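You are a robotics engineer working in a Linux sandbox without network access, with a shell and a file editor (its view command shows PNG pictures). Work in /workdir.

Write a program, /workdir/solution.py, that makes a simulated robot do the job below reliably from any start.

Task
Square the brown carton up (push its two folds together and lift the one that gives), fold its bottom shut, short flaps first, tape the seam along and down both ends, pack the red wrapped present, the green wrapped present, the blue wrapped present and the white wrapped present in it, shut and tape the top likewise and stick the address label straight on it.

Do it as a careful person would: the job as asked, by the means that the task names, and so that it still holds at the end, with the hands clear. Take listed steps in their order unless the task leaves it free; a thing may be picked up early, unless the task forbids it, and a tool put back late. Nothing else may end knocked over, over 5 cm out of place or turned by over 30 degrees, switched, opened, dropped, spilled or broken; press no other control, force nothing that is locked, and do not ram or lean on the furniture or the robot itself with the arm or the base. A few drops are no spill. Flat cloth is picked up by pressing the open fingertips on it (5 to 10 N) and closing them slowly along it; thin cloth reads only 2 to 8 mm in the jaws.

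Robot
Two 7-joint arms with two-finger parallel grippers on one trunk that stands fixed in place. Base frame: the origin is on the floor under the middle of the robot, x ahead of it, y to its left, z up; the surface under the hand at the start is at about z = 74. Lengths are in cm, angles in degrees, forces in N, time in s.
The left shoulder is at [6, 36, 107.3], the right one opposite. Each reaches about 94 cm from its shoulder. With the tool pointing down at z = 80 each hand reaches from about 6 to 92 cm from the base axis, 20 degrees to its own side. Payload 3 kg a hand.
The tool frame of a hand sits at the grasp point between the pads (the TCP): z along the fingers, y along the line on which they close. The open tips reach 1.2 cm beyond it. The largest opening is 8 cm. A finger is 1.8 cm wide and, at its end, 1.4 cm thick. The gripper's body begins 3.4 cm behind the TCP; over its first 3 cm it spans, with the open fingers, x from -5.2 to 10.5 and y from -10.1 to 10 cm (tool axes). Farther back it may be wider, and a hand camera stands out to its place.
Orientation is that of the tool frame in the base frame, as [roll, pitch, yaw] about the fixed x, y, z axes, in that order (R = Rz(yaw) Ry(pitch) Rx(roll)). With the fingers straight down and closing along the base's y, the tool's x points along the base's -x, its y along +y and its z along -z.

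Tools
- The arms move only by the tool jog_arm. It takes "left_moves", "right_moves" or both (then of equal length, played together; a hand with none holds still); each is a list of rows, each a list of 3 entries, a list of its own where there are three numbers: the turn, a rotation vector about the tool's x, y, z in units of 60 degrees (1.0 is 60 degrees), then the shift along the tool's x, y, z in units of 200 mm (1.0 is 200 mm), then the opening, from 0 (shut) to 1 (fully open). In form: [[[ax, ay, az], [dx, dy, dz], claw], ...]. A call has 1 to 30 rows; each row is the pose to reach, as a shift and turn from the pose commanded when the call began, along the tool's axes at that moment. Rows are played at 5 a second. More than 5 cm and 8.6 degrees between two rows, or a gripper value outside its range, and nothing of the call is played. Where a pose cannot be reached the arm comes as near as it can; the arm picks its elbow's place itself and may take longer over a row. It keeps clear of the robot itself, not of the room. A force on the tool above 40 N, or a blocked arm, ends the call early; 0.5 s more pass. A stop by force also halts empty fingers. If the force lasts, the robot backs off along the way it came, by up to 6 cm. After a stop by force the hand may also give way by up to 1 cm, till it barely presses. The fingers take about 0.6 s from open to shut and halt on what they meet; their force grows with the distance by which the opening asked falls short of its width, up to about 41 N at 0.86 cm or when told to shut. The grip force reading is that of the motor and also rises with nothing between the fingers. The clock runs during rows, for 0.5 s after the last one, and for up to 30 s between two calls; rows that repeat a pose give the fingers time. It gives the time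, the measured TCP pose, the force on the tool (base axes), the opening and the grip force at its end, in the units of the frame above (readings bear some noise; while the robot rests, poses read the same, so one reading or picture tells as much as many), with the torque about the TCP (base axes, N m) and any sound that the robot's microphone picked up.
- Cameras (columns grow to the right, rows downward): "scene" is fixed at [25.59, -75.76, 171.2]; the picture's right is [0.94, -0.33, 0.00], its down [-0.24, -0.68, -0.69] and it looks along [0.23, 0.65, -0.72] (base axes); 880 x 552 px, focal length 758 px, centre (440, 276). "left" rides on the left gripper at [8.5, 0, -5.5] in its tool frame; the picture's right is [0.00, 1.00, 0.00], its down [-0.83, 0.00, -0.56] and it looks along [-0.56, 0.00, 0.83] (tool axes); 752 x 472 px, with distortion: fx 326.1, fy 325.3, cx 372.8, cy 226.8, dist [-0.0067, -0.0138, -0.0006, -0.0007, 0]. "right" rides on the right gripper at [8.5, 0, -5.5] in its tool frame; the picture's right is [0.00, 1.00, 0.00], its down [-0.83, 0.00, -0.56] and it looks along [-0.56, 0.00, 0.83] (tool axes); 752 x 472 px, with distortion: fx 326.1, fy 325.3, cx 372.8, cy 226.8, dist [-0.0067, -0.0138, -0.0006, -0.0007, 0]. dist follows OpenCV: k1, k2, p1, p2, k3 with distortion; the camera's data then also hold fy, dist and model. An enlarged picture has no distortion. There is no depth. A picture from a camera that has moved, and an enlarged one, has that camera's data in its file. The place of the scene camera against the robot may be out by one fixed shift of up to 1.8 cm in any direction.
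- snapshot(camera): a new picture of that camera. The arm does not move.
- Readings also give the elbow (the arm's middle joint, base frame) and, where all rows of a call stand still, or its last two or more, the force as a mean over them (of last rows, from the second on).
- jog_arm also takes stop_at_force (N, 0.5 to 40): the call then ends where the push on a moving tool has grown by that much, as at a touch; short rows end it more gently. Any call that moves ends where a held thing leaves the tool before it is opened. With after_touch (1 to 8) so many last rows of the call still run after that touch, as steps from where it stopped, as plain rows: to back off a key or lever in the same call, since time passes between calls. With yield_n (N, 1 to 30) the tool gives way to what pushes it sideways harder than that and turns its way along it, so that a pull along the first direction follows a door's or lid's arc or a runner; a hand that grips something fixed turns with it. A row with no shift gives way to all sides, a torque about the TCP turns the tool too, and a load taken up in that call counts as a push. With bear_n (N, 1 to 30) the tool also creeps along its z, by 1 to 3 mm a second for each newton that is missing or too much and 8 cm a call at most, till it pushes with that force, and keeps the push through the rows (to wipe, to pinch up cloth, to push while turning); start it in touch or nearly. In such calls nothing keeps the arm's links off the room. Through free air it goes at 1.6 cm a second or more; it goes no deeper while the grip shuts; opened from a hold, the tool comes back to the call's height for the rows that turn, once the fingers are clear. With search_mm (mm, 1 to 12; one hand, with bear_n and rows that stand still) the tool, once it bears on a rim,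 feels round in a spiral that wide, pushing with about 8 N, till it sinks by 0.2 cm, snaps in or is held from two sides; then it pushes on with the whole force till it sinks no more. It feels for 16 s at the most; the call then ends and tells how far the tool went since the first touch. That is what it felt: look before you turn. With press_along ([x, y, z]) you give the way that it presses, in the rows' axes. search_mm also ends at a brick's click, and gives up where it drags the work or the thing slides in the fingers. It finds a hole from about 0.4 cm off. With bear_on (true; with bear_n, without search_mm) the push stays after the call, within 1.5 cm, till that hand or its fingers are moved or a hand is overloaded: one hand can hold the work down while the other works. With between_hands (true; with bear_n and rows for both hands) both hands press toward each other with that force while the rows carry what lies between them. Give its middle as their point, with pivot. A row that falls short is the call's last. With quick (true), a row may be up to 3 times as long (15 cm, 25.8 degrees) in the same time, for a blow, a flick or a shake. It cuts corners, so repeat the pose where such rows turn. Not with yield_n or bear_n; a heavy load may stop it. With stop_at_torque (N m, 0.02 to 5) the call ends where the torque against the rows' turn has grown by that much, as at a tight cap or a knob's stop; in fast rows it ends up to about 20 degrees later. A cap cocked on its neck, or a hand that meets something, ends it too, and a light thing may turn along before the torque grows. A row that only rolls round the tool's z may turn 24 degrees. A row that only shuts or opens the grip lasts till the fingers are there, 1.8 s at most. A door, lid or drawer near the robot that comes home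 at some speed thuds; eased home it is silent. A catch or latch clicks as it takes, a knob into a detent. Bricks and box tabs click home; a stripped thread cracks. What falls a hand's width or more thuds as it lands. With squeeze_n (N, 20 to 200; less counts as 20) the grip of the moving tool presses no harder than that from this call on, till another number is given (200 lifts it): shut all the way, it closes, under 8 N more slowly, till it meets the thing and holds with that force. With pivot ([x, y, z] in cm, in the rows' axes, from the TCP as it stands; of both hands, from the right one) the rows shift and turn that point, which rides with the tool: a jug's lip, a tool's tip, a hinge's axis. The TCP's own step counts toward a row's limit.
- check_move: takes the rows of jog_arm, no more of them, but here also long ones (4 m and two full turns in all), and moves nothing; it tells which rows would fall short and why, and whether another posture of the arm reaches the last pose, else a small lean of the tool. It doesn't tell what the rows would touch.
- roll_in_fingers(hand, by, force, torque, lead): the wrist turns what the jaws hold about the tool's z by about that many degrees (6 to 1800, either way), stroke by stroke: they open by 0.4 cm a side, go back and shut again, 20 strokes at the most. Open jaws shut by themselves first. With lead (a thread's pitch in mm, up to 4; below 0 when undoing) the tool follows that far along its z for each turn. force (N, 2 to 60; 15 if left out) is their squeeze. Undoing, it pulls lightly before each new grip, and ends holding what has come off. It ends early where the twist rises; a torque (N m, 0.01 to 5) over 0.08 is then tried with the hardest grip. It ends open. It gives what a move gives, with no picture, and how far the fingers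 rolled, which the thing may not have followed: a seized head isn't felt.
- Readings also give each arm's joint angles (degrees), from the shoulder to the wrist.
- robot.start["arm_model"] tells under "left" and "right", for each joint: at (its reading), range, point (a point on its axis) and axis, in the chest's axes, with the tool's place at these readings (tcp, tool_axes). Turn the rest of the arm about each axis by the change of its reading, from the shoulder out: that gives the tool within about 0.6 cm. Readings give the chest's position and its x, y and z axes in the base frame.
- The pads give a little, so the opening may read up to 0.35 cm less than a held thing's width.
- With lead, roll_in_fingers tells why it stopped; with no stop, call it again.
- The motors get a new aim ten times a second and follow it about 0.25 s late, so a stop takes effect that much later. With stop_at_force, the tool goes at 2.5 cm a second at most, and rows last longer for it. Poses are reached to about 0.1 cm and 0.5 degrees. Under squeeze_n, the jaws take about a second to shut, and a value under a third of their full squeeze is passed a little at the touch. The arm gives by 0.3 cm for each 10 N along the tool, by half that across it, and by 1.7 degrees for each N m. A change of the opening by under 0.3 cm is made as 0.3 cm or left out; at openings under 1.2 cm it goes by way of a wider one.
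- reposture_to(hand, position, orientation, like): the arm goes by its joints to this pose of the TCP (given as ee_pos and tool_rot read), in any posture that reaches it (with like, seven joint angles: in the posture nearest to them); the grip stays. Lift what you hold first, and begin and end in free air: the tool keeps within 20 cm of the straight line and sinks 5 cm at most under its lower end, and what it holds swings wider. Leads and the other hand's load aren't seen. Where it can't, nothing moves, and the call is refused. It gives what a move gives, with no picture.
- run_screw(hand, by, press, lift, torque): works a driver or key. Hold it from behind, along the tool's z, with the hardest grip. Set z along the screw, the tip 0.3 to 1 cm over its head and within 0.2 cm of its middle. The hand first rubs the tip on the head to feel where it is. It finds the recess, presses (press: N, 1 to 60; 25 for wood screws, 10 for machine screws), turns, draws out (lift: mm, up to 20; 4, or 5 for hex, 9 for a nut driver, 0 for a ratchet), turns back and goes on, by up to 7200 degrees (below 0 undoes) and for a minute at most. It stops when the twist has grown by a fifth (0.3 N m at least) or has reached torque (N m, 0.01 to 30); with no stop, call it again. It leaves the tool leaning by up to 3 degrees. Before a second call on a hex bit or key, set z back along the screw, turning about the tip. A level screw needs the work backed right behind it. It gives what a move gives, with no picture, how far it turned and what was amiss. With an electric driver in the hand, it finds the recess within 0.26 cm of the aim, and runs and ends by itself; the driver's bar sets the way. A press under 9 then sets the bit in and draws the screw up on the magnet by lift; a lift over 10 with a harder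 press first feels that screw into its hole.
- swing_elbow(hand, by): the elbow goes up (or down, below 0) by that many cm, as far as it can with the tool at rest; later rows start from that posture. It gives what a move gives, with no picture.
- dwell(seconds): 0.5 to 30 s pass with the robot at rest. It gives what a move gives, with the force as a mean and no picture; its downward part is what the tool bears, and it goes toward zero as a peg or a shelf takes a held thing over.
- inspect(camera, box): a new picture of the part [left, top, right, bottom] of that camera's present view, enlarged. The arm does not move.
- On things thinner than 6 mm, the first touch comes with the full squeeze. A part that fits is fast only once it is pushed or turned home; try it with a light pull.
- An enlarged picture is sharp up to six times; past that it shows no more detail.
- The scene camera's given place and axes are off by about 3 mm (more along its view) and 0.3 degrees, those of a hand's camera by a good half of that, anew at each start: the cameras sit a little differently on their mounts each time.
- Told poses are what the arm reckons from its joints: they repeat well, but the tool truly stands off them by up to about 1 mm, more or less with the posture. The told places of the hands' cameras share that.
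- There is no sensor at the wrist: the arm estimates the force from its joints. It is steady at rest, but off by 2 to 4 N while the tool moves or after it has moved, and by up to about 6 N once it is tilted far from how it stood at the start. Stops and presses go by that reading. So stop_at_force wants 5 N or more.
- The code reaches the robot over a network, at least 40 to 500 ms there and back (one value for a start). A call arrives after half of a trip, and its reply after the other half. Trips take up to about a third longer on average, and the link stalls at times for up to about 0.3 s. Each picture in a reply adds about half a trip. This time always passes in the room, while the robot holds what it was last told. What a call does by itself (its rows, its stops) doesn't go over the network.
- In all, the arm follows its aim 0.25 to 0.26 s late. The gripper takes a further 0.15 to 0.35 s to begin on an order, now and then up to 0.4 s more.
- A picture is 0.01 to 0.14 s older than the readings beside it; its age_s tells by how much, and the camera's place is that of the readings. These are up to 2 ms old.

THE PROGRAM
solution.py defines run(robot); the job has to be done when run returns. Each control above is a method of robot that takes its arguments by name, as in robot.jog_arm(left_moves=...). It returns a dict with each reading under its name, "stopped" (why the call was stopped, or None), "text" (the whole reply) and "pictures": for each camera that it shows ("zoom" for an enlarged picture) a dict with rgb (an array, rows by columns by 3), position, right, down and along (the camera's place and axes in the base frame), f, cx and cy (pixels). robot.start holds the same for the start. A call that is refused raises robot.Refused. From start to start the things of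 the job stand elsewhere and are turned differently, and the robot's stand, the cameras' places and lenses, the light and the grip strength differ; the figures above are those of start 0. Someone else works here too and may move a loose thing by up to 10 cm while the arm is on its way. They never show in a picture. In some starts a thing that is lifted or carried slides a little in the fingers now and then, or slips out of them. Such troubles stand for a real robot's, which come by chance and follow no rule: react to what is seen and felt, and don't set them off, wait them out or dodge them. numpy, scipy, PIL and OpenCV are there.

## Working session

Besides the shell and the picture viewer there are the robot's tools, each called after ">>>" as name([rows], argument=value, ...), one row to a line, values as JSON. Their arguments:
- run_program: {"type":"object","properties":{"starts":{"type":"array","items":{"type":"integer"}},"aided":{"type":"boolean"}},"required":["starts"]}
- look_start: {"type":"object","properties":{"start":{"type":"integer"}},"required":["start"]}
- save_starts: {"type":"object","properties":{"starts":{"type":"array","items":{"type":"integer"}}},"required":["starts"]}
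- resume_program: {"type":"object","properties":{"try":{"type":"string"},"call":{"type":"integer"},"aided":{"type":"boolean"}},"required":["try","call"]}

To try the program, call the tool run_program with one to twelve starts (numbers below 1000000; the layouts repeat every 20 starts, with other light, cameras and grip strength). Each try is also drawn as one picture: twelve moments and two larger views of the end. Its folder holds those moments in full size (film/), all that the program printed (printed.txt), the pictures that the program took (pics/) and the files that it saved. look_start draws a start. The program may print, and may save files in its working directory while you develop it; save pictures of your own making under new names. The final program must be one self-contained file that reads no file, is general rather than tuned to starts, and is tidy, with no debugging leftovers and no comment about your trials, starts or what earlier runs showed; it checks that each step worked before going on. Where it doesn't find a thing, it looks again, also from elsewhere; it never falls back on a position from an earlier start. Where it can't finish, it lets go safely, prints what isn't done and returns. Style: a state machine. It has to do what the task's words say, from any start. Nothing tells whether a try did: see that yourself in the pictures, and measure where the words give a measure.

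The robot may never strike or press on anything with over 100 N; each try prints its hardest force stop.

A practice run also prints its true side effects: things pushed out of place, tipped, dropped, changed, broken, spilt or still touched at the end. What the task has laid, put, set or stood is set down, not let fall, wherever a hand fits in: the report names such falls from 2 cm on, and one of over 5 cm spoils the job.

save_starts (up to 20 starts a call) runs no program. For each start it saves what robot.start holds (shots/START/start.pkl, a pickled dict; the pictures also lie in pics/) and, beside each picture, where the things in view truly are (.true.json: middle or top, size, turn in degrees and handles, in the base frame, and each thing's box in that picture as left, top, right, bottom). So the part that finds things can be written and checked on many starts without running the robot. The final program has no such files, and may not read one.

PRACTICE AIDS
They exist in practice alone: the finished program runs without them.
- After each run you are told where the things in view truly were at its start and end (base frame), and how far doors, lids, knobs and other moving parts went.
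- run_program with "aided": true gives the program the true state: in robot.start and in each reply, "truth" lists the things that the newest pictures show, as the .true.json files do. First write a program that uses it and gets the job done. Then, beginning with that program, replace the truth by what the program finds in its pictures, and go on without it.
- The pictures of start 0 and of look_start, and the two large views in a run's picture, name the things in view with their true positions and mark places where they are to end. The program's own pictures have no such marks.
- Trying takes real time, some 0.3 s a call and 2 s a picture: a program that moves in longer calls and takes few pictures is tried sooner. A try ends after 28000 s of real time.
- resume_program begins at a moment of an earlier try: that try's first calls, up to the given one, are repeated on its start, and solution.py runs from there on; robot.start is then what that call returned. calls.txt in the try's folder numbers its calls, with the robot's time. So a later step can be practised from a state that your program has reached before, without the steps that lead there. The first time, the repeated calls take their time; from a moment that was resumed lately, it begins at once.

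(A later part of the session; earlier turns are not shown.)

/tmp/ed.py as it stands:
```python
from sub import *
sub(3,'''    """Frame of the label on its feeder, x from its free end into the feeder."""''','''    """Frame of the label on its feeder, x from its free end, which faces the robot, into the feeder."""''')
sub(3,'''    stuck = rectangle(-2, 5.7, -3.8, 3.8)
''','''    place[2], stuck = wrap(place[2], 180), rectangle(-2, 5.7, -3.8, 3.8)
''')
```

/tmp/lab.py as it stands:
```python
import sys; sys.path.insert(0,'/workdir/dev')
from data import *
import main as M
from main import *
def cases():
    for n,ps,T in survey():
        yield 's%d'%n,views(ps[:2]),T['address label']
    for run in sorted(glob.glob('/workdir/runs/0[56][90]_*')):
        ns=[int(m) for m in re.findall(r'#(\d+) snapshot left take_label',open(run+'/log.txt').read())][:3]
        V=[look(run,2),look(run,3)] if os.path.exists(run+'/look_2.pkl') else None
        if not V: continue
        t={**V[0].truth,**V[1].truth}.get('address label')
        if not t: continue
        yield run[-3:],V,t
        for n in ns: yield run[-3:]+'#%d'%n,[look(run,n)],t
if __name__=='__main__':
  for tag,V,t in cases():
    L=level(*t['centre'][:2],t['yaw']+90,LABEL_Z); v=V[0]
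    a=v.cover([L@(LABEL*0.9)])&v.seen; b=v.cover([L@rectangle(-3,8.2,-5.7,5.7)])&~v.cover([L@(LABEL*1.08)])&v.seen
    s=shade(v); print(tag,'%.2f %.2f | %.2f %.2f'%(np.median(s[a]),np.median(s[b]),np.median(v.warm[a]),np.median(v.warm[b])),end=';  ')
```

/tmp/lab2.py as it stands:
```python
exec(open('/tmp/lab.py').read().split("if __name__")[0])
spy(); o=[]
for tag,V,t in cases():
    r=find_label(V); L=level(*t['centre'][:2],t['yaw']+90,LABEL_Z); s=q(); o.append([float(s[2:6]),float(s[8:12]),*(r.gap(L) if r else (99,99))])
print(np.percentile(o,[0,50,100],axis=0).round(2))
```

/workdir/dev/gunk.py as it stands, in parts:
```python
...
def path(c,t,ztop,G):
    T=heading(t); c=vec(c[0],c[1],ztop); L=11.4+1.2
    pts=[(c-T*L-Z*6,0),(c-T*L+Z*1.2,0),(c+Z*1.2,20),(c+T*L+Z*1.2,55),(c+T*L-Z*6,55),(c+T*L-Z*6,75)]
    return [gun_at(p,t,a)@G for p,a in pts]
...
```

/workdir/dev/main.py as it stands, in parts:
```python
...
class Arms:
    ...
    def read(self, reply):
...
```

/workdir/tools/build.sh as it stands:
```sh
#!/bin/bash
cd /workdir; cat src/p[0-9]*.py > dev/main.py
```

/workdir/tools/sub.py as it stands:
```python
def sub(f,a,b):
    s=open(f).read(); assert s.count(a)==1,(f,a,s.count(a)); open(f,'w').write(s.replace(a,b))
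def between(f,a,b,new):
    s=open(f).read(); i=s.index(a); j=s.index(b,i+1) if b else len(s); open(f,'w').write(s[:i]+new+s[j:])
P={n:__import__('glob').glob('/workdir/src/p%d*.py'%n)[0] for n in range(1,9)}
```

```bash
cd /workdir; sed -n 331,660p src/p8_job.py; cat dev/probe.py
```

```text
                   + (wrap(facing(gun @ grip) - 40) / 140) ** 8 + (abs(facing(grip)) > 90) - grip.p[0] / 10)
        first = 40 + wrap(facing(gun @ grip) - 40)
        turn = np.clip(first + wrap(home.yaw - gun.yaw), -90, 170) - first
        arms.travel(above, left=overlook(1, self.carton.frame.p + 20 * Y, above),
                    right=level(*gun.p[:2], (40 - first) / 2, above) @ Pose([0, 0, 0], (gun @ grip).R, 6))
        arms.travel(above, right=gun @ grip.up(6))
        self.grip_gun(gun @ grip)
        arms.move(right=gun @ grip.jaws(0).up(11), step=1.2)
        way = [level(*gun.toward(home, share).p[:2], gun.yaw + share * turn, above) for share in (0, 0.5, 1)]
        arms.move(right=[frame @ grip.jaws(0) for frame in way])
        self.lay_gun_down(way[-1].at_height(GUN_Z) @ grip.jaws(0))
        return self.fetch_gun

    def gun_at(self, x, rise, tilt, y=0, twist=0):
        """The right hand's pose for a station of the gun, twisted against the handle by so many degrees."""
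        grip = Pose(GUN_GRIP.p - self.gun_slide * X, rot(Z, twist) @ GUN_GRIP.R, 0)
        return self.carton.frame @ gun_on_lid(x, rise, tilt, y) @ grip

    def roll_on_wall(self, end, tilt, first, last):
        """The jaws give under the gun's leverage, so with the roller on the wall a twist of the hand sets its push."""
        arms, x = self.arms, end * (HALF_LENGTH + SKIN + 0.9)
        twist = np.interp(arms.squeeze[RIGHT], (20, 34), (11, 3)) + 2 * (end < 0)
        arms.sounds.clear()
        for extra in (0, 4):
            arms.move(right=[self.gun_at(x, first, tilt), self.gun_at(x, first, tilt, twist=-end * (twist + extra)),
                             self.gun_at(x, last, tilt, twist=-end * (twist + extra + 2))], step=0.45, turn=2)
            arms.move(right=self.gun_at(x, last, tilt), turn=3)
            if arms.sounds.count('rip') >= 2:
                break
        expect('rip' in arms.sounds, 'the tape did not stick to the wall')

    def roll_on_lid(self, stations, weight):
        """Keep the roller's push at about 9 N, which also tells how far the handle has slid in the jaws."""
        for x, tilt in stations:
            self.arms.move(right=self.gun_at(x, 0.8, tilt), step=0.7)
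            self.gun_slide = np.clip(self.gun_slide + (self.arms.force[RIGHT][2] - weight - 9) / 30, -0.6, 1.8)

    def tape(self):
        """Up the far wall, along the seam and down the near wall; tilting the gun back then cuts the tape."""
        arms, frame, gun = self.arms, self.carton.frame, self.gun_at
        start = gun(0, 8, 0, GUN_BESIDE_WALL - 12)
        arms.move(right=[Pose([*arms.aim[RIGHT].p[:2], start.p[2]], start.R, 0), start])
        arms.move(right=gun(0, -3.5, 0, GUN_BESIDE_WALL - 12), step=2.5)
        arms.move(right=gun(0, -3.5, 0, GUN_BESIDE_WALL), step=0.8)
        arms.move(right=[gun(0, -3.5, 0, GUN_BESIDE_WALL - 1.5), gun(2, 4, 0, GUN_BESIDE_WALL - 1.5), gun(14.5, 4, 0),
                         gun(14, -6, 0), gun(13.2, -6, 0)], step=2)
        weight = arms.force[RIGHT][2]
        self.roll_on_wall(1, 0, -6, -0.8)
        self.gun_slide = 0.4
        arms.move(right=[gun(12.6, 0.4, 0), gun(11.8, 1.8, 0), gun(10, 1.8, 0)], step=0.6)
        self.roll_on_lid(((10, 0), (10, 0), (8, 0), (4, 0)), weight)
        expect(arms.pose[RIGHT].opening < 2.5, 'the roller is caught')
        arms.move(left=[frame @ on_long_flaps(90, 1.5), frame @ on_long_flaps(90, 3).moved(6 * Y)], step=1)
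        arms.move(left=[frame @ on_long_flaps(90, 7).moved(14 * Y), frame @ hold_beside_tape(10).moved(8 * Y)])
        self.roll_on_lid(((1, 5), (-2, 10), (-6, 20), (-9, 28)), weight)
        arms.move(left=frame @ [hold_beside_tape(6), hold_beside_tape(1)], step=2.5)
        arms.move(left=frame @ hold_beside_tape(-0.7), step=0.3)
        arms.move(right=[gun(-10.6, 0.8, 32), gun(-11.5, 1.8, 40), gun(-13.2, 1.2, 55), gun(-13.2, -1.8, 66)], step=0.7)
        self.roll_on_wall(-1, 66, -2, -5.8)
        for tilt in range(46, 20, -4):
            arms.move(right=gun(-12.2, -5.8, tilt), turn=3)
            if 'snap' in arms.sounds or np.linalg.norm(arms.force[RIGHT] - weight * Z) > 8:
                break
        arms.move(right=[gun(-15, -5, tilt), gun(-15, 8, tilt)], step=1.5)
        arms.move(right=gun(-12, 8, 30, -18), left=frame @ hold_beside_tape(10), step=2.5)
        return self.check_taped

    def put_gun_back(self):
        grip = self.gun_home @ GUN_GRIP.jaws(0).moved(-self.gun_slide * X)
        self.arms.travel(self.clear_height() + 12, right=grip.at_height(self.clear_height() + 12))
        self.lay_gun_down(grip)
        self.scene.gun = self.gun_home

    def check_taped(self):
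        self.put_gun_back()
        views = self.measure(self.carton)
        expect(min(self.carton.long.values()) > 75, 'the tape does not hold the flaps')
        expect(taped_share(views, self.carton.frame) > 0.9, 'the tape does not cover the seam')
        self.done.add(f'tape the {self.end}')
        return self.next_state()

    def turn_over(self):
        """Squeeze the long walls between both hands' fingertips and roll the carton end over end."""
        arms, axis = self.arms, self.carton.frame.at_height(0)

        def squeeze(*stations, **options):
            return arms.move_both(axis, squeeze_wall, stations, **options)
        arms.travel(self.clear_height(), **{hand: axis @ squeeze_wall(sign, FLIP_GRIP_Z + 14, 0, 4)
                                            for hand, sign in SIGN.items()})
        squeeze((FLIP_GRIP_Z + 5, 0, 1.5), step=2.5)
        expect(not squeeze((FLIP_GRIP_Z, 0, 1.5), step=0.5, stop_at_force=10), 'a hand met something beside the carton')
        squeeze((FLIP_GRIP_Z, 0, -0.8), step=0.4)
        with arms.carrying():
            squeeze((FLIP_Z, 0, -0.8), step=1.5)
            squeeze(*((FLIP_Z, turn, -0.8) for turn in sweep(0, 180, step=6)))
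            squeeze((FLIP_END_Z + 1.5, 180, -0.8), step=1.2)
        squeeze((FLIP_END_Z - 0.1, 180, -0.8), step=0.3)
        squeeze((FLIP_END_Z, 180, 1.5), step=0.5)
        squeeze((FLIP_END_Z + 6, 180, 2), (FLIP_END_Z + 22, 180, 6), (FLIP_END_Z + 22, 90, 6))
        self.measure(Carton(axis.at_height(ON_BOTTOM), -2), self.carton)
        expect(self.end == 'top', 'the carton was not turned over')
        return self.next_state()

    def open_long_flaps(self):
        """Bend the long flaps far out, so that they stay clear of the hand's camera."""
        arms, frame = self.arms, self.carton.frame
        arms.travel(self.clear_height(), **{hand: frame @ at_long(sign, 2, 11, 15) for hand, sign in SIGN.items()})
        arms.move_both(frame, at_long, [(2, 5.5, 15)], step=2)
        arms.move_both(frame, push_long_out, [0, *sweep(0, -125, step=6)])
        arms.move_both(frame, push_long_out, [-100, -75, -50], step=1.5)
        self.measure(Carton(frame, self.carton.shear, (-64, -64)))
        expect(max(self.carton.long.values()) < -45, 'the long flaps did not stay open')
        return self.next_state()

    def clearest(self, name, options):
        """Of these lists of left hand poses, the one with the most room that keeps the wrist within its range."""
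        others = copy(self.scene)
        others.presents = {key: present for key, present in self.scene.presents.items() if key != name}

        def cost(poses):
            points, wrist = cloud([solid for pose in poses for solid in hand_at(pose)]), wrap(facing(poses[0]) + 55)
            return others.crowding(points, self.carton, 0.8) + (wrist / 130) ** 8 + abs(wrist) / 1000
        return min(options, key=lambda poses: cost(poses) + (poses[0].opening > 7) / 10)

    def grasp_for(self, name):
        (frame, size), (lean, offset, _, _) = self.scene.presents[name], STOWAGE[name]
        grasps = []
        for turn in range(0, 360, 90):
            length, width = abs(rot(Z, turn) @ size)[:2]
            along = np.clip(offset, 1.2 - length / 2, length / 2 - 1.2)
            grasp = Pose([-along, 0, size[2] - 0.6], leaning(0, lean), min(width + 1.6, 8))
            grasps.append([frame @ level(0, 0, turn, 0) @ grasp])
        return self.clearest(name, grasps)[0]

    def see_presents(self, views, wanted):
        """Bring the presents' places up to date; how far the wanted one was from where it was believed."""
        presents, before = self.scene.presents, self.scene.presents[wanted]
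        presents[wanted] = None
        for name in self.unpacked():
            found = (find_present(view, name, self.scene.board, self.taken()) for view in views)
            presents[name] = next(filter(None, found), presents[name])
        return before.frame.gap(presents[wanted].frame)[0] if before and presents[wanted] else np.inf

    def reach_for(self, name):
        """Come down over the present until it is seen right between the fingers."""
        arms, scene, rise = self.arms, self.scene, 13
        searches = iter(range(-1, len(SURVEYS)))
        for _ in range(10):
            if scene.presents[name]:
                arms.travel(TABLE + (16 if rise < 13 else 25), left=self.grasp_for(name).up(13).jaws(8))
                arms.move(left=self.grasp_for(name).up(rise).jaws(8), step=2.5)
                error = self.see_presents([arms.look(LEFT)], name)
                if rise < 13 and error < 1:
                    return
                rise = 4 if error < 3 else 13
            elif (which := next(searches, 0)) < 0:
                arms.travel(TABLE + 25, left=overlook(1, scene.board.p, TABLE + 25))
                self.see_presents([arms.look(LEFT)], name)
            else:
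                self.see_presents(self.overview(which), name)
        raise Trouble(f'the {name} present was not found')

    def topple(self, name):
        """A present that has come to stand on its end is too tall for the carton."""
        frame, size = self.scene.presents[name]
        turns = (0, 180) if size[0] < size[1] else (90, 270)
        pushes = [[frame @ level(0, 0, turn, 0) @ Pose([x, 0, size[2] + 0.2], down(yaw), 0)
                   for x in (-min(size) / 2 - 1.6, 2)] for turn in turns for yaw in (0, 180)]
        start, end = self.clearest(name, pushes)
        self.arms.travel(TABLE + 20, left=start.up(2))
        self.arms.move(left=[start, end, end.up(3)], step=0.6, stop_at_force=10)

    def pack(self):
        arms, floor, name = self.arms, self.carton.frame.at_height(TABLE), self.unpacked()[0]
        self.stand_by()
        self.reach_for(name)
        (frame, size), grasp = self.scene.presents[name], self.grasp_for(name)
        if size[2] > 5.2:
            self.topple(name)
            raise Trouble(f'the {name} present stood on its end')
        width, (lean, _, across, below) = abs(grasp.R[:, 1] @ frame.R) @ size, STOWAGE[name]
        arms.move(left=grasp.up(3), step=2.5)
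        expect(not arms.move(left=grasp, step=0.5, stop_at_force=10), f'the hand met the {name} present too early')
        expect(abs(arms.grip(LEFT, 0, squeeze_n=20) - width) < 0.5, f'the {name} present was missed')
        stowed = floor @ Pose([0, across, FLOOR + self.heights.get(below, 0.2) + size[2] - 0.2], leaning(-90, lean), 0)
        with arms.carrying():
            arms.move(left=grasp.jaws(0).up(3), step=1.5)
            arms.move(left=[grasp.jaws(0).at_height(TABLE + 25), stowed.at_height(TABLE + 25)])
            expect(self.carton_stayed(), 'the carton has moved')
            arms.move(left=stowed.at_height(TABLE + 16), step=2.5)
            arms.move(left=stowed, step=0.5, stop_at_force=12)
            expect(arms.aim[LEFT].p[2] < stowed.p[2] + 1.5, f'the {name} present does not go in')
        expect(abs(arms.pose[LEFT].opening - width) < 0.5, f'the {name} present slipped out')
        arms.grip(LEFT, min(width + 1.2, 8))
        if name == 'red':
            over, top = arms.aim[LEFT].up(2.2), FLOOR + size[2]
            arms.move(left=[over] + [floor @ Pose([0, y, top + z], leaning(-90, lean), 2) for y, z, lean in (
                (3.8, 2.2, 24), (3.8, 0.3, 24), (0.8, 0.3, 16), (1.5, 1.1, 17))], step=0.7)
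        arms.move(left=arms.aim[LEFT].at_height(TABLE + 25), step=2.5)
        self.scene.presents[name], self.heights[name] = None, size[2]
        self.done.add(f'pack the {name} present')
        self.measure(self.carton)
        return self.next_state()

    def raise_long_flaps(self):
        """Bring the long flaps back to just outside upright, where the short ones pass between them."""
        arms, frame, angles = self.arms, self.carton.frame, self.carton.long
        self.bends += 1
        expect(self.bends % 5, 'the long flaps do not stay upright')
        inward = [hand for hand, sign in SIGN.items() if angles[sign] > -14]
        if len(inward) < 2:
            first = min(angles.values()) - 10
            outside = against_flap(first - 5, 8.5, 30, 0.9, 1)
            arms.travel(self.clear_height(), **{hand: frame @ at_long(sign, outside[0] - 1, 14, 15)
                                                for hand, sign in SIGN.items()})
            arms.move_both(frame, at_long, [(*outside, 30)], step=2.5)
            arms.move_both(frame, push_long_in, [first, *sweep(first, 14 + 4 * self.bends, step=7)])
            arms.move_both(frame, at_long, [(-7, 7, 35)], step=1.5)
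        else:
            arms.travel(self.clear_height(), **{hand: frame @ at_long(sign, 2.8, 12, 15) for hand, sign in SIGN.items()})
            arms.move_both(frame, at_long, [(2.8, 6, 12)], step=2)
            arms.move_both(frame, push_long_out, [-12], step=0.5)
            arms.move_both(frame, at_long, [(2.8, 6, 12)])
        self.measure(Carton(frame, self.carton.shear, (-5, -5), self.carton.short.values()))
        return self.next_state()

    def take_label(self):
        arms, scene = self.arms, self.scene
        self.stand_by()
        for rise in (17, 17, 30, 17):
            arms.travel(self.clear_height(), left=scene.label @ Pose([-4, 0, rise], down(-60), 8))
            label = find_label([arms.look(LEFT)])
            settled = label is not None and rise < 20 and label.gap(scene.label)[0] < 2
            scene.label = scene.feeder = label or scene.label
            if settled:
                break
        expect(settled, 'the label was not found')
        expect(self.carton_stayed(), 'the carton has moved')
        arms.move(left=label @ at_label(0, 10, 4.5))
        arms.move(left=label @ [at_label(0.6, 3, 4.5), at_label(0.9, 0.3, 4.5), at_label(1.4, 0.3, 4.5)], step=1)
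        arms.grip(LEFT, 0, squeeze_n=200)
        arms.move(left=label @ [at_label(1.8, 2.5, 0), at_label(2.8, 6, 0), at_label(3, 13, 0)], step=0.6)
        return self.stick_label

    def stick_label(self):
        """Stand the hanging label on its far end on the left flap, tip it down flat, let go and press it on."""
        arms, frame = self.arms, self.carton.frame
        arms.move(left=frame @ lay_label(57).up(8), step=2.5)
        arms.move(left=frame @ lay_label(57).up(1), step=1.5)
        arms.move(left=[frame @ lay_label(angle) for angle in (57, *sweep(57, 0))], step=0.6)
        arms.grip(LEFT, 1.2)
        arms.move(left=frame @ lay_label(0, 1.2, 3), step=0.3)
        arms.move(left=frame @ lay_label(0, 1.2, 8), step=1)
        laid = frame @ level(-0.5, 3.6, 0, LID)
        watching = laid @ Pose([0, -3, 14], down(-90), 8)
        arms.travel(self.clear_height(), left=watching)
        label = find_label_on_lid(arms.look(LEFT), laid)
        expect(label, 'the label is not on the carton')
        for x in (4, 0, -4):
            press = label @ tool([x, 0, 0], down(0), 3)
            arms.move(left=press.up(2), step=2.5)
            arms.move(left=press.up(-0.8), step=0.3, stop_at_force=10)
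            arms.move(left=press.up(2), step=1)
        arms.travel(self.clear_height(), left=watching)
        label = find_label_on_lid(arms.look(LEFT), label)
        expect(label and abs(wrap(label.yaw - frame.yaw, 180)) < 8, 'the label does not lie straight on the carton')
        self.done.add('stick the label on')
        return self.park

    def park(self):
        self.arms.travel(self.clear_height(), **{hand: Pose([42, 12 + 16 * sign, 116], down(0), 8)
                                                 for hand, sign in SIGN.items()})

    # ---- setbacks

    def setback(self, state, reason):
        """Note it; True while the state is worth another try."""
        print(f'{state.__name__}: {reason}')
        self.setbacks[state.__name__] += 1
        return self.setbacks[state.__name__] < (9 if state == self.pack else 4)

    def let_go(self):
        """Put the gun back if it is held and take the hands clear."""
        for hand in HANDS:
            try:
                if hand == RIGHT and self.gun_home and not self.scene.gun and 1.8 < self.arms.pose[hand].opening < 4:
                    self.put_gun_back()
                self.arms.withdraw(hand, self.clear_height())
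            except Trouble as trouble:
                print(f'letting go: {trouble}')

    def look_again(self):
        if not self.scene.board:
            return self.survey
        if not self.carton:
            return self.stand_up
        if not self.scene.gun:
            return self.fetch_gun
        guesses = [self.carton]
        if self.end == 'bottom' and 'tape the bottom' in self.done:
            guesses.append(Carton(self.carton.frame.at_height(ON_BOTTOM)))
        self.measure(*guesses)
        return self.next_state()

    def run(self, state):
        while state:
            try:
                state = state()
            except Trouble as trouble:
                state = self.look_again if self.setback(state, trouble) else None
                self.let_go()
        self.let_go()
        left_over = [step for step in STEPS if step not in self.done]
        print('Not done: ' + ', '.join(left_over) if left_over else 'All done.')


def run(robot):
    job = Job(robot)
    job.run(job.survey)
"""Instrumentation around dev/main.py: log.txt (calls), brief.txt (states, estimates vs truth), look_N.pkl, state_N.pkl."""
import sys, glob, pickle, shutil, time, traceback, os, numpy as np
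import main as M
from gap import armgap
from main import *
class S: state=''; n=0; t=0; truth={}; now={}; elbow=0; looks=[]; minm=(99,'')
LOG=open('log.txt','a'); BR=open('brief.txt','a')
def log(*a): print(*a,file=LOG,flush=True)
def brief(*a): print(*a,file=BR,flush=True); log('==',*a)
r1=lambda v,d=1: str(np.round(np.asarray(v,float),d).tolist()).replace(' ','')
ri=lambda v: str(np.round(np.asarray(v,float)).astype(int).tolist()).replace(' ','')
RANGE=np.array([[-164,164],[-99,99],[-164,164],[6,174],[-164,164],[-33,179],[-209,119]])
def key(t): return t['name']+(str(t['size'][0]) if t['name']=='wrapped present' else '')
call0=Arms.call
def call(self,name,**k):
    S.n+=1; f=sys._getframe(1); where=[]
    while f:
        if isinstance(f.f_locals.get('self'),Job) and f.f_code.co_name not in('run','f'): where.append('%s:%d'%(f.f_code.co_name,f.f_lineno))
        f=f.f_back
    try: r=call0(self,name,**k)
    except Trouble as e: brief(f'#{S.n} REFUSED',where[:2],str(e)[:200]); raise
    S.t=r.get('t',S.t)
    if r.get('truth'): S.now={key(t):t for t in r['truth']}; S.truth.update(S.now)
    if name in('snapshot','inspect'): log(f'#{S.n} {name} {k.get("camera")}',' '.join(where[:2])); return r
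    hands=[h for h in HANDS if h+'_moves' in k or k.get('hand')==h]
    extra=[str(r['stopped'])[:130]] if r.get('stopped') else []
    extra+=[k_+':'+str(v)[:120] for k_,v in r.items() if 'out of reach' in k_ or k_=='heard' and v]
    o=[f'#{S.n} t{S.t:.0f}',name[:3] if name!='jog_arm' else '',' '.join(where[:2])]
    for h in hands:
        if S.state=='tape' and h==RIGHT: o.append('roller'+r1(S.job.carton.frame.inv()@self.pose[h]@GUN_GRIP.inv()@GUN_ROLLER-LID*Z,2)+'FK'+ri(self.force[h]@S.job.carton.frame.R)+('B' if 'bear_n' in k else '')+'M'+r1(np.array(r['right_moment'])@S.job.carton.frame.R,2))
        o.append(f'| {h[0]}{r1(self.pose[h].p)} F{ri(self.force[h])} o{self.pose[h].opening} g{r[h+"_grasp_force"]:.0f} q{ri(self.joints[h])}')
        m=np.minimum(self.joints[h]-RANGE[:,0],RANGE[:,1]-self.joints[h])
        if m.min()<S.minm[0]: S.minm=(round(m.min()),f'{h[0]}J{m.argmin()+1}#{S.n}')
    g=armgap(self.joints[LEFT],self.joints[RIGHT])
    if g[0]<2.5: extra.append('armgap %.1f %s'%g)
    S.elbow=max(S.elbow,r['left_elbow'][1]); log(*o,*extra)
    odd=[e for e in extra if 'as much as was asked' not in e and not set(e[6:].replace(',',' ').split())<={'rip','snap'}]
    big=[h[0]+ri(self.force[h]) for h in HANDS if np.linalg.norm(self.force[h])>19]
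    if odd or big: brief(f'#{S.n}',where[:2],*odd,*big)
    return r
Arms.call=call
from gap import gap as handgap
rows0=Arms.rows
def rows(self,paths,step,turn):
    R=rows0(self,paths,step,turn); worst=(3,'')
    for row in R[::2]+R[-1:]:
        p={**self.aim,**row}
        if p[LEFT].gap(p[RIGHT])[0]<32: worst=min(worst,handgap(p[LEFT],p[RIGHT],worst[0]))
    if worst[0]<2.2 and 'fold_short' not in S.state: brief(f'#{S.n+1} gap',*worst)
    return R
Arms.rows=rows
look0=Arms.look
def look(self,hand,hidden=()):
    v=look0(self,hand,hidden); v.n=S.n
    pickle.dump(dict(hand=hand,pose=self.pose,hidden=list(hidden),colour=self.table_colour[hand],truth=S.now,position=v.position),open(f'look_{S.n}.pkl','wb'))
    return v
Arms.look=look
def true_carton(T,like):
    try:
        f=vec(*T['brown carton']['centre']); yaw=T['brown carton']['yaw']; th=T['brown carton left wall']['now']
        b=vec(*T['brown carton back wall']['centre']); c=(f+b)/2
    except KeyError: return None
    return c,wrap(yaw-like,180)+like,th
def flaps(T,z):
    e='bottom' if z>88 else 'top'
    return ri([T.get(f'brown carton {w} {e} flap',{}).get('now',999) for w in('front','back','left','right')])
fit0=M.fit_carton
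def fitc(views,guess):
    a,c,m=fit0(views,guess); c.match=m; S.last=c if not getattr(S,'last',None) or a>S.area else S.last; S.area=max(a,getattr(S,'area',-1e9)); return a,c,m
M.fit_carton=fitc
best0=M.best_carton
def best(views,guesses):
    S.last=None; S.area=-1e9; got=best0(views,guesses); c=S.last; m=c.match; p=c.params(); T=S.truth; tc=true_carton(T,p[2])
    o=[f' #{S.n} carton',r1(p[:3]),'z%.0f'%c.frame.p[2],'sh%.0f'%p[3],'L'+ri(p[4:6]),'S'+ri(p[6:]),'m%.2f'%m]
    if tc: o+=['| err',r1(c.frame.R.T@(c.frame.p-tc[0]-4.7*Z)),'%.1f'%(p[2]-tc[1]),'th%.0f'%tc[2],flaps(T,c.frame.p[2])]
    brief(*o); pickle.dump(dict(looks=[v.n for v in views],guesses=guesses,got=c,truth=dict(T)),open(f'fit_{S.n}.pkl','wb')); return got
M.best_carton=best
def spy(name,truth):
    f0=getattr(M,name)
    def f(*a,**k):
        r=r0=f0(*a,**k)
        if isinstance(r,Present):
            if not np.allclose(r.size,PRESENTS[a[1]]): brief('  tumbled',a[1],r.size)
            r=r.frame
        try: e=truth(r,*a)
        except Exception as x: e=''
        if e is not None: brief(f' #{S.n}',name,a[1] if name=='find_present' else '','NONE' if r is None else (r1([*r.p[:2],r.yaw]) if isinstance(r,Pose) else r1(r)),e)
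        return r0
    setattr(M,name,f)
def off(r,k,turn=0,per=360,d=(0,0,0),quiet=True):
    t=S.truth[k]; c=level(*t['centre'][:2],t['yaw'])@vec(*d)
    if r is None: return 'true'+r1(t['centre'])+str(t['yaw'])+' tilt'+str(t.get('tilt'))
    e=[r.p[0]-c[0],r.p[1]-c[1],wrap(r.yaw-t['yaw']-turn,per)]
    return None if quiet and max(map(abs,e[:2]))<0.5 and abs(e[2])<2.5 else 'err'+r1(e)+' z%.1f'%t['centre'][2]
spy('find_flat_carton',lambda r,*a: off(r,'brown carton',d=(7.5,0,0),quiet=False))
spy('find_lying_carton',lambda r,*a: r1(S.truth['brown carton']['centre'])+str(S.truth['brown carton']['yaw'])+' th%.0f'%S.truth['brown carton left wall']['now'])
spy('find_gun',lambda r,*a: off(r,'red tape gun'))
spy('find_label',lambda r,*a: off(r,'address label',90))
spy('find_label_on_lid',lambda r,*a: off(r,'address label',90,180,quiet=False)+' tilt%d'%S.truth['address label']['tilt'])
spy('find_present',lambda r,v,n,*a: off(r,'wrapped present%.1f'%PRESENTS[n][0],0,90 if n=='green' else 180))
def stowed(job):
    K=job.carton.frame.at_height(TABLE); o=[]
    for n,s in PRESENTS.items():
        t=S.truth.get('wrapped present%.1f'%s[0])
        if t and f'pack the {n} present' in job.done: o.append(n[0]+r1(K.inv()@vec(*t['centre']))+'t%d'%t['tilt'])
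    return ' '.join(o)
STATES='survey slide_carton square stand_up fold_short_flaps fold_long_flaps hold_flaps_shut take_gun fetch_gun tape check_taped turn_over open_long_flaps pack raise_long_flaps take_label stick_label park look_again'.split()
SOURCE=None
class Stop(BaseException): pass
def run(robot,stop=None,states=STATES,first=None):
    shutil.copy(M.__file__,'main_used.py'); job=S.job=Job(robot); state='survey'; t0=time.time()
    S.t=robot.start['t']
    if S.t>0.5:
        for f in sorted(glob.glob('/workdir/runs/*/state_*_*.pkl'),key=os.path.getmtime,reverse=True):
            if abs(float(f[:-4].split('_')[-1])-S.t)<1.5 and (not SOURCE or SOURCE in f):
                d=pickle.load(open(f,'rb'))
                if all(d['arms']['pose'][h].gap(job.arms.pose[h])[0]<0.3 for h in HANDS): break
        else: raise SystemExit('no saved state')
        job.__dict__.update(d['job']); job.arms.__dict__.update(d['arms']); S.n=d['n']; S.truth=d['truth']; state=first or d['state']
    def wrap_state(name):
        f0=getattr(Job,name)
        def f(self):
            pickle.dump(dict(job={k:v for k,v in self.__dict__.items() if k!='arms'},arms={k:v for k,v in self.arms.__dict__.items() if k!='robot'},n=S.n,truth=S.truth,state=name),open('state_%d_%.1f.pkl'%(S.n,S.t),'wb'))
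            brief(f'>{name} #{S.n} t{S.t:.0f}',stowed(self) if name in('raise_long_flaps','take_label') else '')
            S.state=name
            if stop and stop(name,self): raise Stop
            try: return f0(self)
            except Trouble as e: brief(f'TROUBLE #{S.n}',name,str(e)[:150]); raise
        f.__name__=name; setattr(Job,name,f)
    for name in states: wrap_state(name)
    try: job.run(getattr(job,state))
    except Stop: pass
    except Exception: brief(traceback.format_exc()[-900:]); raise
    finally: brief(f'END #{S.n} t{S.t:.0f} real{time.time()-t0:.0f} elbow{S.elbow:.0f}/{job.scene.left_end or 0:.0f} margin{S.minm} done{len(job.done)}')
```

```bash
cd /workdir; sed -i 's/^sub(3,/sub(P[3],/' /tmp/ed.py; cd tools; python3 -c "import sys; sys.path.insert(0,'.'); exec(open('/tmp/ed.py').read())"; bash build.sh; cd ..; python3 /tmp/lab2.py; cat solution.py; df -h /workdir | tail -1; du -sh runs
```

```text
[[0.63 0.49 0.05 0.  ]
 [0.85 0.74 0.23 0.27]
 [0.92 0.83 0.49 3.89]]
import sys; sys.path.insert(0,'/workdir/dev')
import probe
def run(robot):
    probe.run(robot,stop=lambda name,job: name=='look_again' and sum(job.setbacks.values())>2)
/dev/vda        252G  2.9G   79G   4% /
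1.3G	runs
```

>>> run_program(starts=[115,116,117,118,119,120,121,122,123,124,125,126], aided=true)

```text
start 115: the program ran to its end; ended at 536 s after 265 calls; force stops 0; side effects: none; picture: runs/061_start115/film.png
truly, at the start (base frame, cm): brown carton middle [51.2, -1.4, 74.2], turned -86.0 degrees; wrapped present middle [43.0, 30.4, 76.5], turned -36.0 degrees; brown carton inside top [46.7, -1.7, 81.8], turned -86.0 degrees; wrapped present middle [50.8, 24.1, 76.7], turned -43.0 degrees; wrapped present middle [37.8, 23.9, 76.2], turned -41.0 degrees; wrapped present middle [45.5, 17.6, 76.4], turned -34.0 degrees; address label middle [66.8, 27.5, 81.5], turned -84.0 degrees; brown carton back top flap middle [61.0, -15.7, 75.1], turned to 0.0 degrees (shut 90.0, open 0.0); present board middle [44.3, 24.0, 74.4], turned -39.0 degrees; brown carton right top flap middle [60.9, -19.3, 74.4], turned to -0.0 degrees (shut 90.0, open 0.0); carton leaflet middle [84.7, -5.1, 87.3], turned -74.0 degrees; brown carton back wall middle [52.2, -16.3, 75.1], turned to 178.0 degrees (shut 90.0, open 0.0); label feeder middle [69.4, 27.8, 77.7], turned -84.0 degrees; brown carton front top flap middle [60.0, -0.8, 74.2], turned to 0.0 degrees (shut 90.0, open 0.0); red tape gun middle [50.7, -34.9, 76.9], turned 6.0 degrees; brown carton left top flap middle [59.4, 2.7, 74.8], turned to 0.0 degrees (shut 90.0, open 0.0)
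truly, at the end (base frame, cm): brown carton middle [52.9, -0.3, 79.2], turned 19.0 degrees; wrapped present middle [57.1, -10.5, 76.1], turned -71.0 degrees; brown carton inside top [55.4, -7.6, 74.8], turned 19.0 degrees; wrapped present middle [50.8, 24.6, 76.7], turned -43.0 degrees; wrapped present middle [37.8, 24.3, 76.2], turned -41.0 degrees; wrapped present middle [45.6, 18.0, 76.4], turned -34.0 degrees; address label middle [66.8, 27.5, 81.5], turned -84.0 degrees; brown carton front top flap middle [51.8, 3.0, 85.9], turned to -65.1 degrees (shut 90.0, open 0.0); present board middle [44.3, 24.5, 74.4], turned -39.0 degrees; label feeder middle [69.4, 27.8, 77.7], turned -84.0 degrees; brown carton right top flap middle [66.3, -3.9, 87.7], turned to 0.4 degrees (shut 90.0, open 0.0); brown carton front bottom flap middle [54.2, -3.9, 74.2], turned to 90.2 degrees (shut 90.0, open 0.0); brown carton left top flap middle [45.1, -11.1, 87.7], turned to 0.0 degrees (shut 90.0, open 0.0); brown carton right wall middle [66.3, -3.9, 79.2], turned to 87.4 degrees (shut 90.0, open 0.0); brown carton back top flap middle [59.6, -17.9, 86.0], turned to -63.8 degrees (shut 90.0, open 0.0); brown carton right bottom flap middle [62.8, -5.2, 74.6], turned to 89.9 degrees (shut 90.0, open 0.0)
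truly, parts that move: brown carton back top flap turns from 90 (shut) to 0 (open) degrees: 0 at the start, -124.8 to 1.1 on the way, -63.8 at the end; brown carton right top flap turns from 90 (shut) to 0 (open) degrees: -0 at the start, -0 to 0.4 on the way, 0.4 at the end; brown carton back wall turns from 90 (shut) to 0 (open) degrees: 178 at the start, 45 to 178 on the way, 92.6 at the end; brown carton front top flap turns from 90 (shut) to 0 (open) degrees: 0 at the start, -126.9 to 1.8 on the way, -65.1 at the end; brown carton left top flap turns from 90 (shut) to 0 (open) degrees: 0 at the start, 0 to 0 on the way, 0 at the end; brown carton left wall turns from 90 (shut) to 0 (open) degrees: 2 at the start, 2 to 135 on the way, 87.4 at the end; brown carton right bottom flap turns from 90 (shut) to 0 (open) degrees: -0 at the start, -0 to 123.5 on the way, 89.9 at the end; brown carton back bottom flap turns from 90 (shut) to 0 (open) degrees: 0 at the start, -13.3 to 90.3 on the way, 90.2 at the end
pack: the green present was not found
pack: the green present was not found
pack: the green present was not found

start 116: the program ran to its end; ended at 722 s after 343 calls; force stops 0; side effects: parcel label is still touched; picture: runs/061_start116/film.png
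truly, at the start (base frame, cm): brown carton middle [54.8, -0.2, 74.2], turned -108.0 degrees; wrapped present middle [52.2, 27.2, 76.5], turned -132.0 degrees; brown carton inside top [50.6, 1.1, 81.8], turned -108.0 degrees; wrapped present middle [45.0, 20.1, 76.7], turned -139.0 degrees; wrapped present middle [46.3, 33.1, 76.2], turned -137.0 degrees; wrapped present middle [39.1, 26.1, 76.4], turned -130.0 degrees; address label middle [65.6, 25.5, 81.5], turned -95.0 degrees; brown carton back bottom flap middle [41.8, -11.8, 75.1], turned to 0.0 degrees (shut 90.0, open 0.0); brown carton front bottom flap middle [46.4, 2.5, 74.2], turned to 0.0 degrees (shut 90.0, open 0.0); brown carton left bottom flap middle [47.8, 5.7, 74.8], turned to 0.0 degrees (shut 90.0, open 0.0); label feeder middle [68.2, 25.2, 77.7], turned -95.0 degrees; brown carton right bottom flap middle [41.1, -15.3, 74.4], turned to -0.0 degrees (shut 90.0, open 0.0); brown carton back wall middle [50.3, -14.5, 75.1], turned to 178.0 degrees (shut 90.0, open 0.0); brown carton left wall middle [55.9, 3.1, 74.8], turned to 2.0 degrees (shut 90.0, open 0.0); present board middle [45.6, 26.6, 74.4], turned -135.0 degrees; brown carton right wall middle [49.2, -17.9, 74.4], turned to 2.0 degrees (shut 90.0, open 0.0)
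truly, at the end (base frame, cm): brown carton middle [51.3, -7.1, 79.2], turned 18.0 degrees; address label middle [58.0, 4.8, 93.5], turned -81.0 degrees; brown carton front top flap middle [52.6, -10.7, 84.3], turned to 90.2 degrees (shut 90.0, open 0.0); brown carton right top flap middle [61.1, -12.0, 83.9], turned to 89.9 degrees (shut 90.0, open 0.0); brown carton right wall middle [64.7, -10.7, 79.2], turned to 87.4 degrees (shut 90.0, open 0.0); brown carton back top flap middle [55.6, -17.8, 84.3], turned to 90.2 degrees (shut 90.0, open 0.0); brown carton left top flap middle [47.1, -16.4, 83.9], turned to 89.9 degrees (shut 90.0, open 0.0); brown carton front bottom flap middle [52.6, -10.7, 74.2], turned to 90.0 degrees (shut 90.0, open 0.0); brown carton left wall middle [43.5, -17.8, 79.2], turned to 87.4 degrees (shut 90.0, open 0.0); brown carton back wall middle [56.8, -21.4, 79.2], turned to 92.6 degrees (shut 90.0, open 0.0); label feeder middle [68.2, 25.2, 77.7], turned -95.0 degrees; present board middle [45.6, 26.6, 74.4], turned -135.0 degrees; carton leaflet middle [86.9, -0.6, 87.3], turned -88.0 degrees; red tape gun middle [58.5, -44.8, 76.9], turned 18.0 degrees
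truly, parts that move: brown carton back bottom flap turns from 90 (shut) to 0 (open) degrees: 0 at the start, -13.9 to 90.3 on the way, 90 at the end; brown carton front bottom flap turns from 90 (shut) to 0 (open) degrees: 0 at the start, -2.6 to 90.3 on the way, 90 at the end; brown carton left bottom flap turns from 90 (shut) to 0 (open) degrees: 0 at the start, 0 to 119.2 on the way, 89.7 at the end; brown carton right bottom flap turns from 90 (shut) to 0 (open) degrees: -0 at the start, -0 to 121.3 on the way, 89.7 at the end; brown carton back wall turns from 90 (shut) to 0 (open) degrees: 178 at the start, 45.7 to 178 on the way, 92.6 at the end; brown carton left wall turns from 90 (shut) to 0 (open) degrees: 2 at the start, 2 to 134.3 on the way, 87.4 at the end; brown carton right wall turns from 90 (shut) to 0 (open) degrees: 2 at the start, 2 to 134.3 on the way, 87.4 at the end; brown carton right top flap turns from 90 (shut) to 0 (open) degrees: -0 at the start, -0 to 118.6 on the way, 89.9 at the end
stick_label: left hand out of reach, approached as far as the arm can
look_again: left hand out of reach, approached as far as the arm can
look_again: left hand out of reach, approached as far as the arm can

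start 117: the program ran to its end; ended at 733 s after 356 calls; force stops 2, the hardest at 73 N; side effects: none; picture: runs/061_start117/film.png
truly, at the start (base frame, cm): brown carton middle [45.2, -5.4, 74.2], turned -79.0 degrees; brown carton inside top [40.8, -6.2, 81.8], turned -79.0 degrees; wrapped present middle [35.6, 34.7, 76.7], turned 56.0 degrees; wrapped present middle [38.0, 21.9, 76.2], turned 58.0 degrees; wrapped present middle [42.9, 30.6, 76.4], turned 65.0 degrees; address label middle [59.6, 28.8, 81.5], turned -80.0 degrees; carton leaflet middle [78.7, -2.2, 87.3], turned -73.0 degrees; brown carton back top flap middle [56.8, -18.4, 75.1], turned to 0.0 degrees (shut 90.0, open 0.0); brown carton right top flap middle [57.1, -21.9, 74.4], turned to -0.0 degrees (shut 90.0, open 0.0); brown carton front top flap middle [53.9, -3.7, 74.2], turned to 0.0 degrees (shut 90.0, open 0.0); brown carton back wall middle [48.1, -20.1, 75.1], turned to 178.0 degrees (shut 90.0, open 0.0); brown carton right wall middle [48.7, -23.5, 74.4], turned to 2.0 degrees (shut 90.0, open 0.0); brown carton left top flap middle [52.9, -0.3, 74.8], turned to 0.0 degrees (shut 90.0, open 0.0); label feeder middle [62.1, 29.2, 77.7], turned -80.0 degrees; brown carton left wall middle [44.5, -1.9, 74.8], turned to 2.0 degrees (shut 90.0, open 0.0); present board middle [36.8, 28.3, 74.4], turned 60.0 degrees
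truly, at the end (base frame, cm): brown carton middle [44.7, -9.4, 79.2], turned 27.0 degrees; address label middle [53.5, 24.8, 91.7], turned -57.0 degrees; label feeder middle [62.2, 29.2, 77.7], turned -80.0 degrees; present board middle [36.8, 28.3, 74.4], turned 60.0 degrees; red tape gun middle [43.1, -40.5, 76.9], turned 12.0 degrees; brown carton left top flap middle [41.8, -19.3, 83.9], turned to 89.8 degrees (shut 90.0, open 0.0); brown carton back top flap middle [50.5, -19.4, 84.3], turned to 90.0 degrees (shut 90.0, open 0.0); brown carton back wall middle [52.2, -22.8, 79.2], turned to 92.6 degrees (shut 90.0, open 0.0); brown carton left wall middle [38.5, -21.2, 79.2], turned to 87.4 degrees (shut 90.0, open 0.0); carton leaflet middle [78.7, -2.2, 87.3], turned -73.0 degrees; brown carton front top flap middle [46.4, -12.8, 84.3], turned to 90.1 degrees (shut 90.0, open 0.0); brown carton right top flap middle [55.1, -12.9, 83.9], turned to 89.8 degrees (shut 90.0, open 0.0); brown carton right wall middle [58.4, -11.1, 79.2], turned to 87.4 degrees (shut 90.0, open 0.0)
truly, parts that move: brown carton back top flap turns from 90 (shut) to 0 (open) degrees: 0 at the start, -125.3 to 90.3 on the way, 90 at the end; brown carton right top flap turns from 90 (shut) to 0 (open) degrees: -0 at the start, -0 to 119 on the way, 89.8 at the end; brown carton front top flap turns from 90 (shut) to 0 (open) degrees: 0 at the start, -127.1 to 90.3 on the way, 90.1 at the end; brown carton back wall turns from 90 (shut) to 0 (open) degrees: 178 at the start, 45.3 to 178 on the way, 92.6 at the end; brown carton right wall turns from 90 (shut) to 0 (open) degrees: 2 at the start, 2 to 134.7 on the way, 87.4 at the end; brown carton left top flap turns from 90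 (shut) to 0 (open) degrees: 0 at the start, -0.9 to 119.7 on the way, 89.8 at the end; brown carton left wall turns from 90 (shut) to 0 (open) degrees: 2 at the start, 2 to 134.7 on the way, 87.4 at the end; brown carton back bottom flap turns from 90 (shut) to 0 (open) degrees: 0 at the start, -14 to 90.3 on the way, 90 at the end
take_label: stopped in row 1 (left hand): the force on the tool passed its limit at 40 N (the readings are from after the stop)
take_label: stopped in row 5 (left hand): the force on the tool passed its limit at 73 N (the readings are from after the stop)
take_label: the label was not found

start 118: the program ran to its end; ended at 479 s after 219 calls; force stops 0; side effects: none; picture: runs/061_start118/film.png
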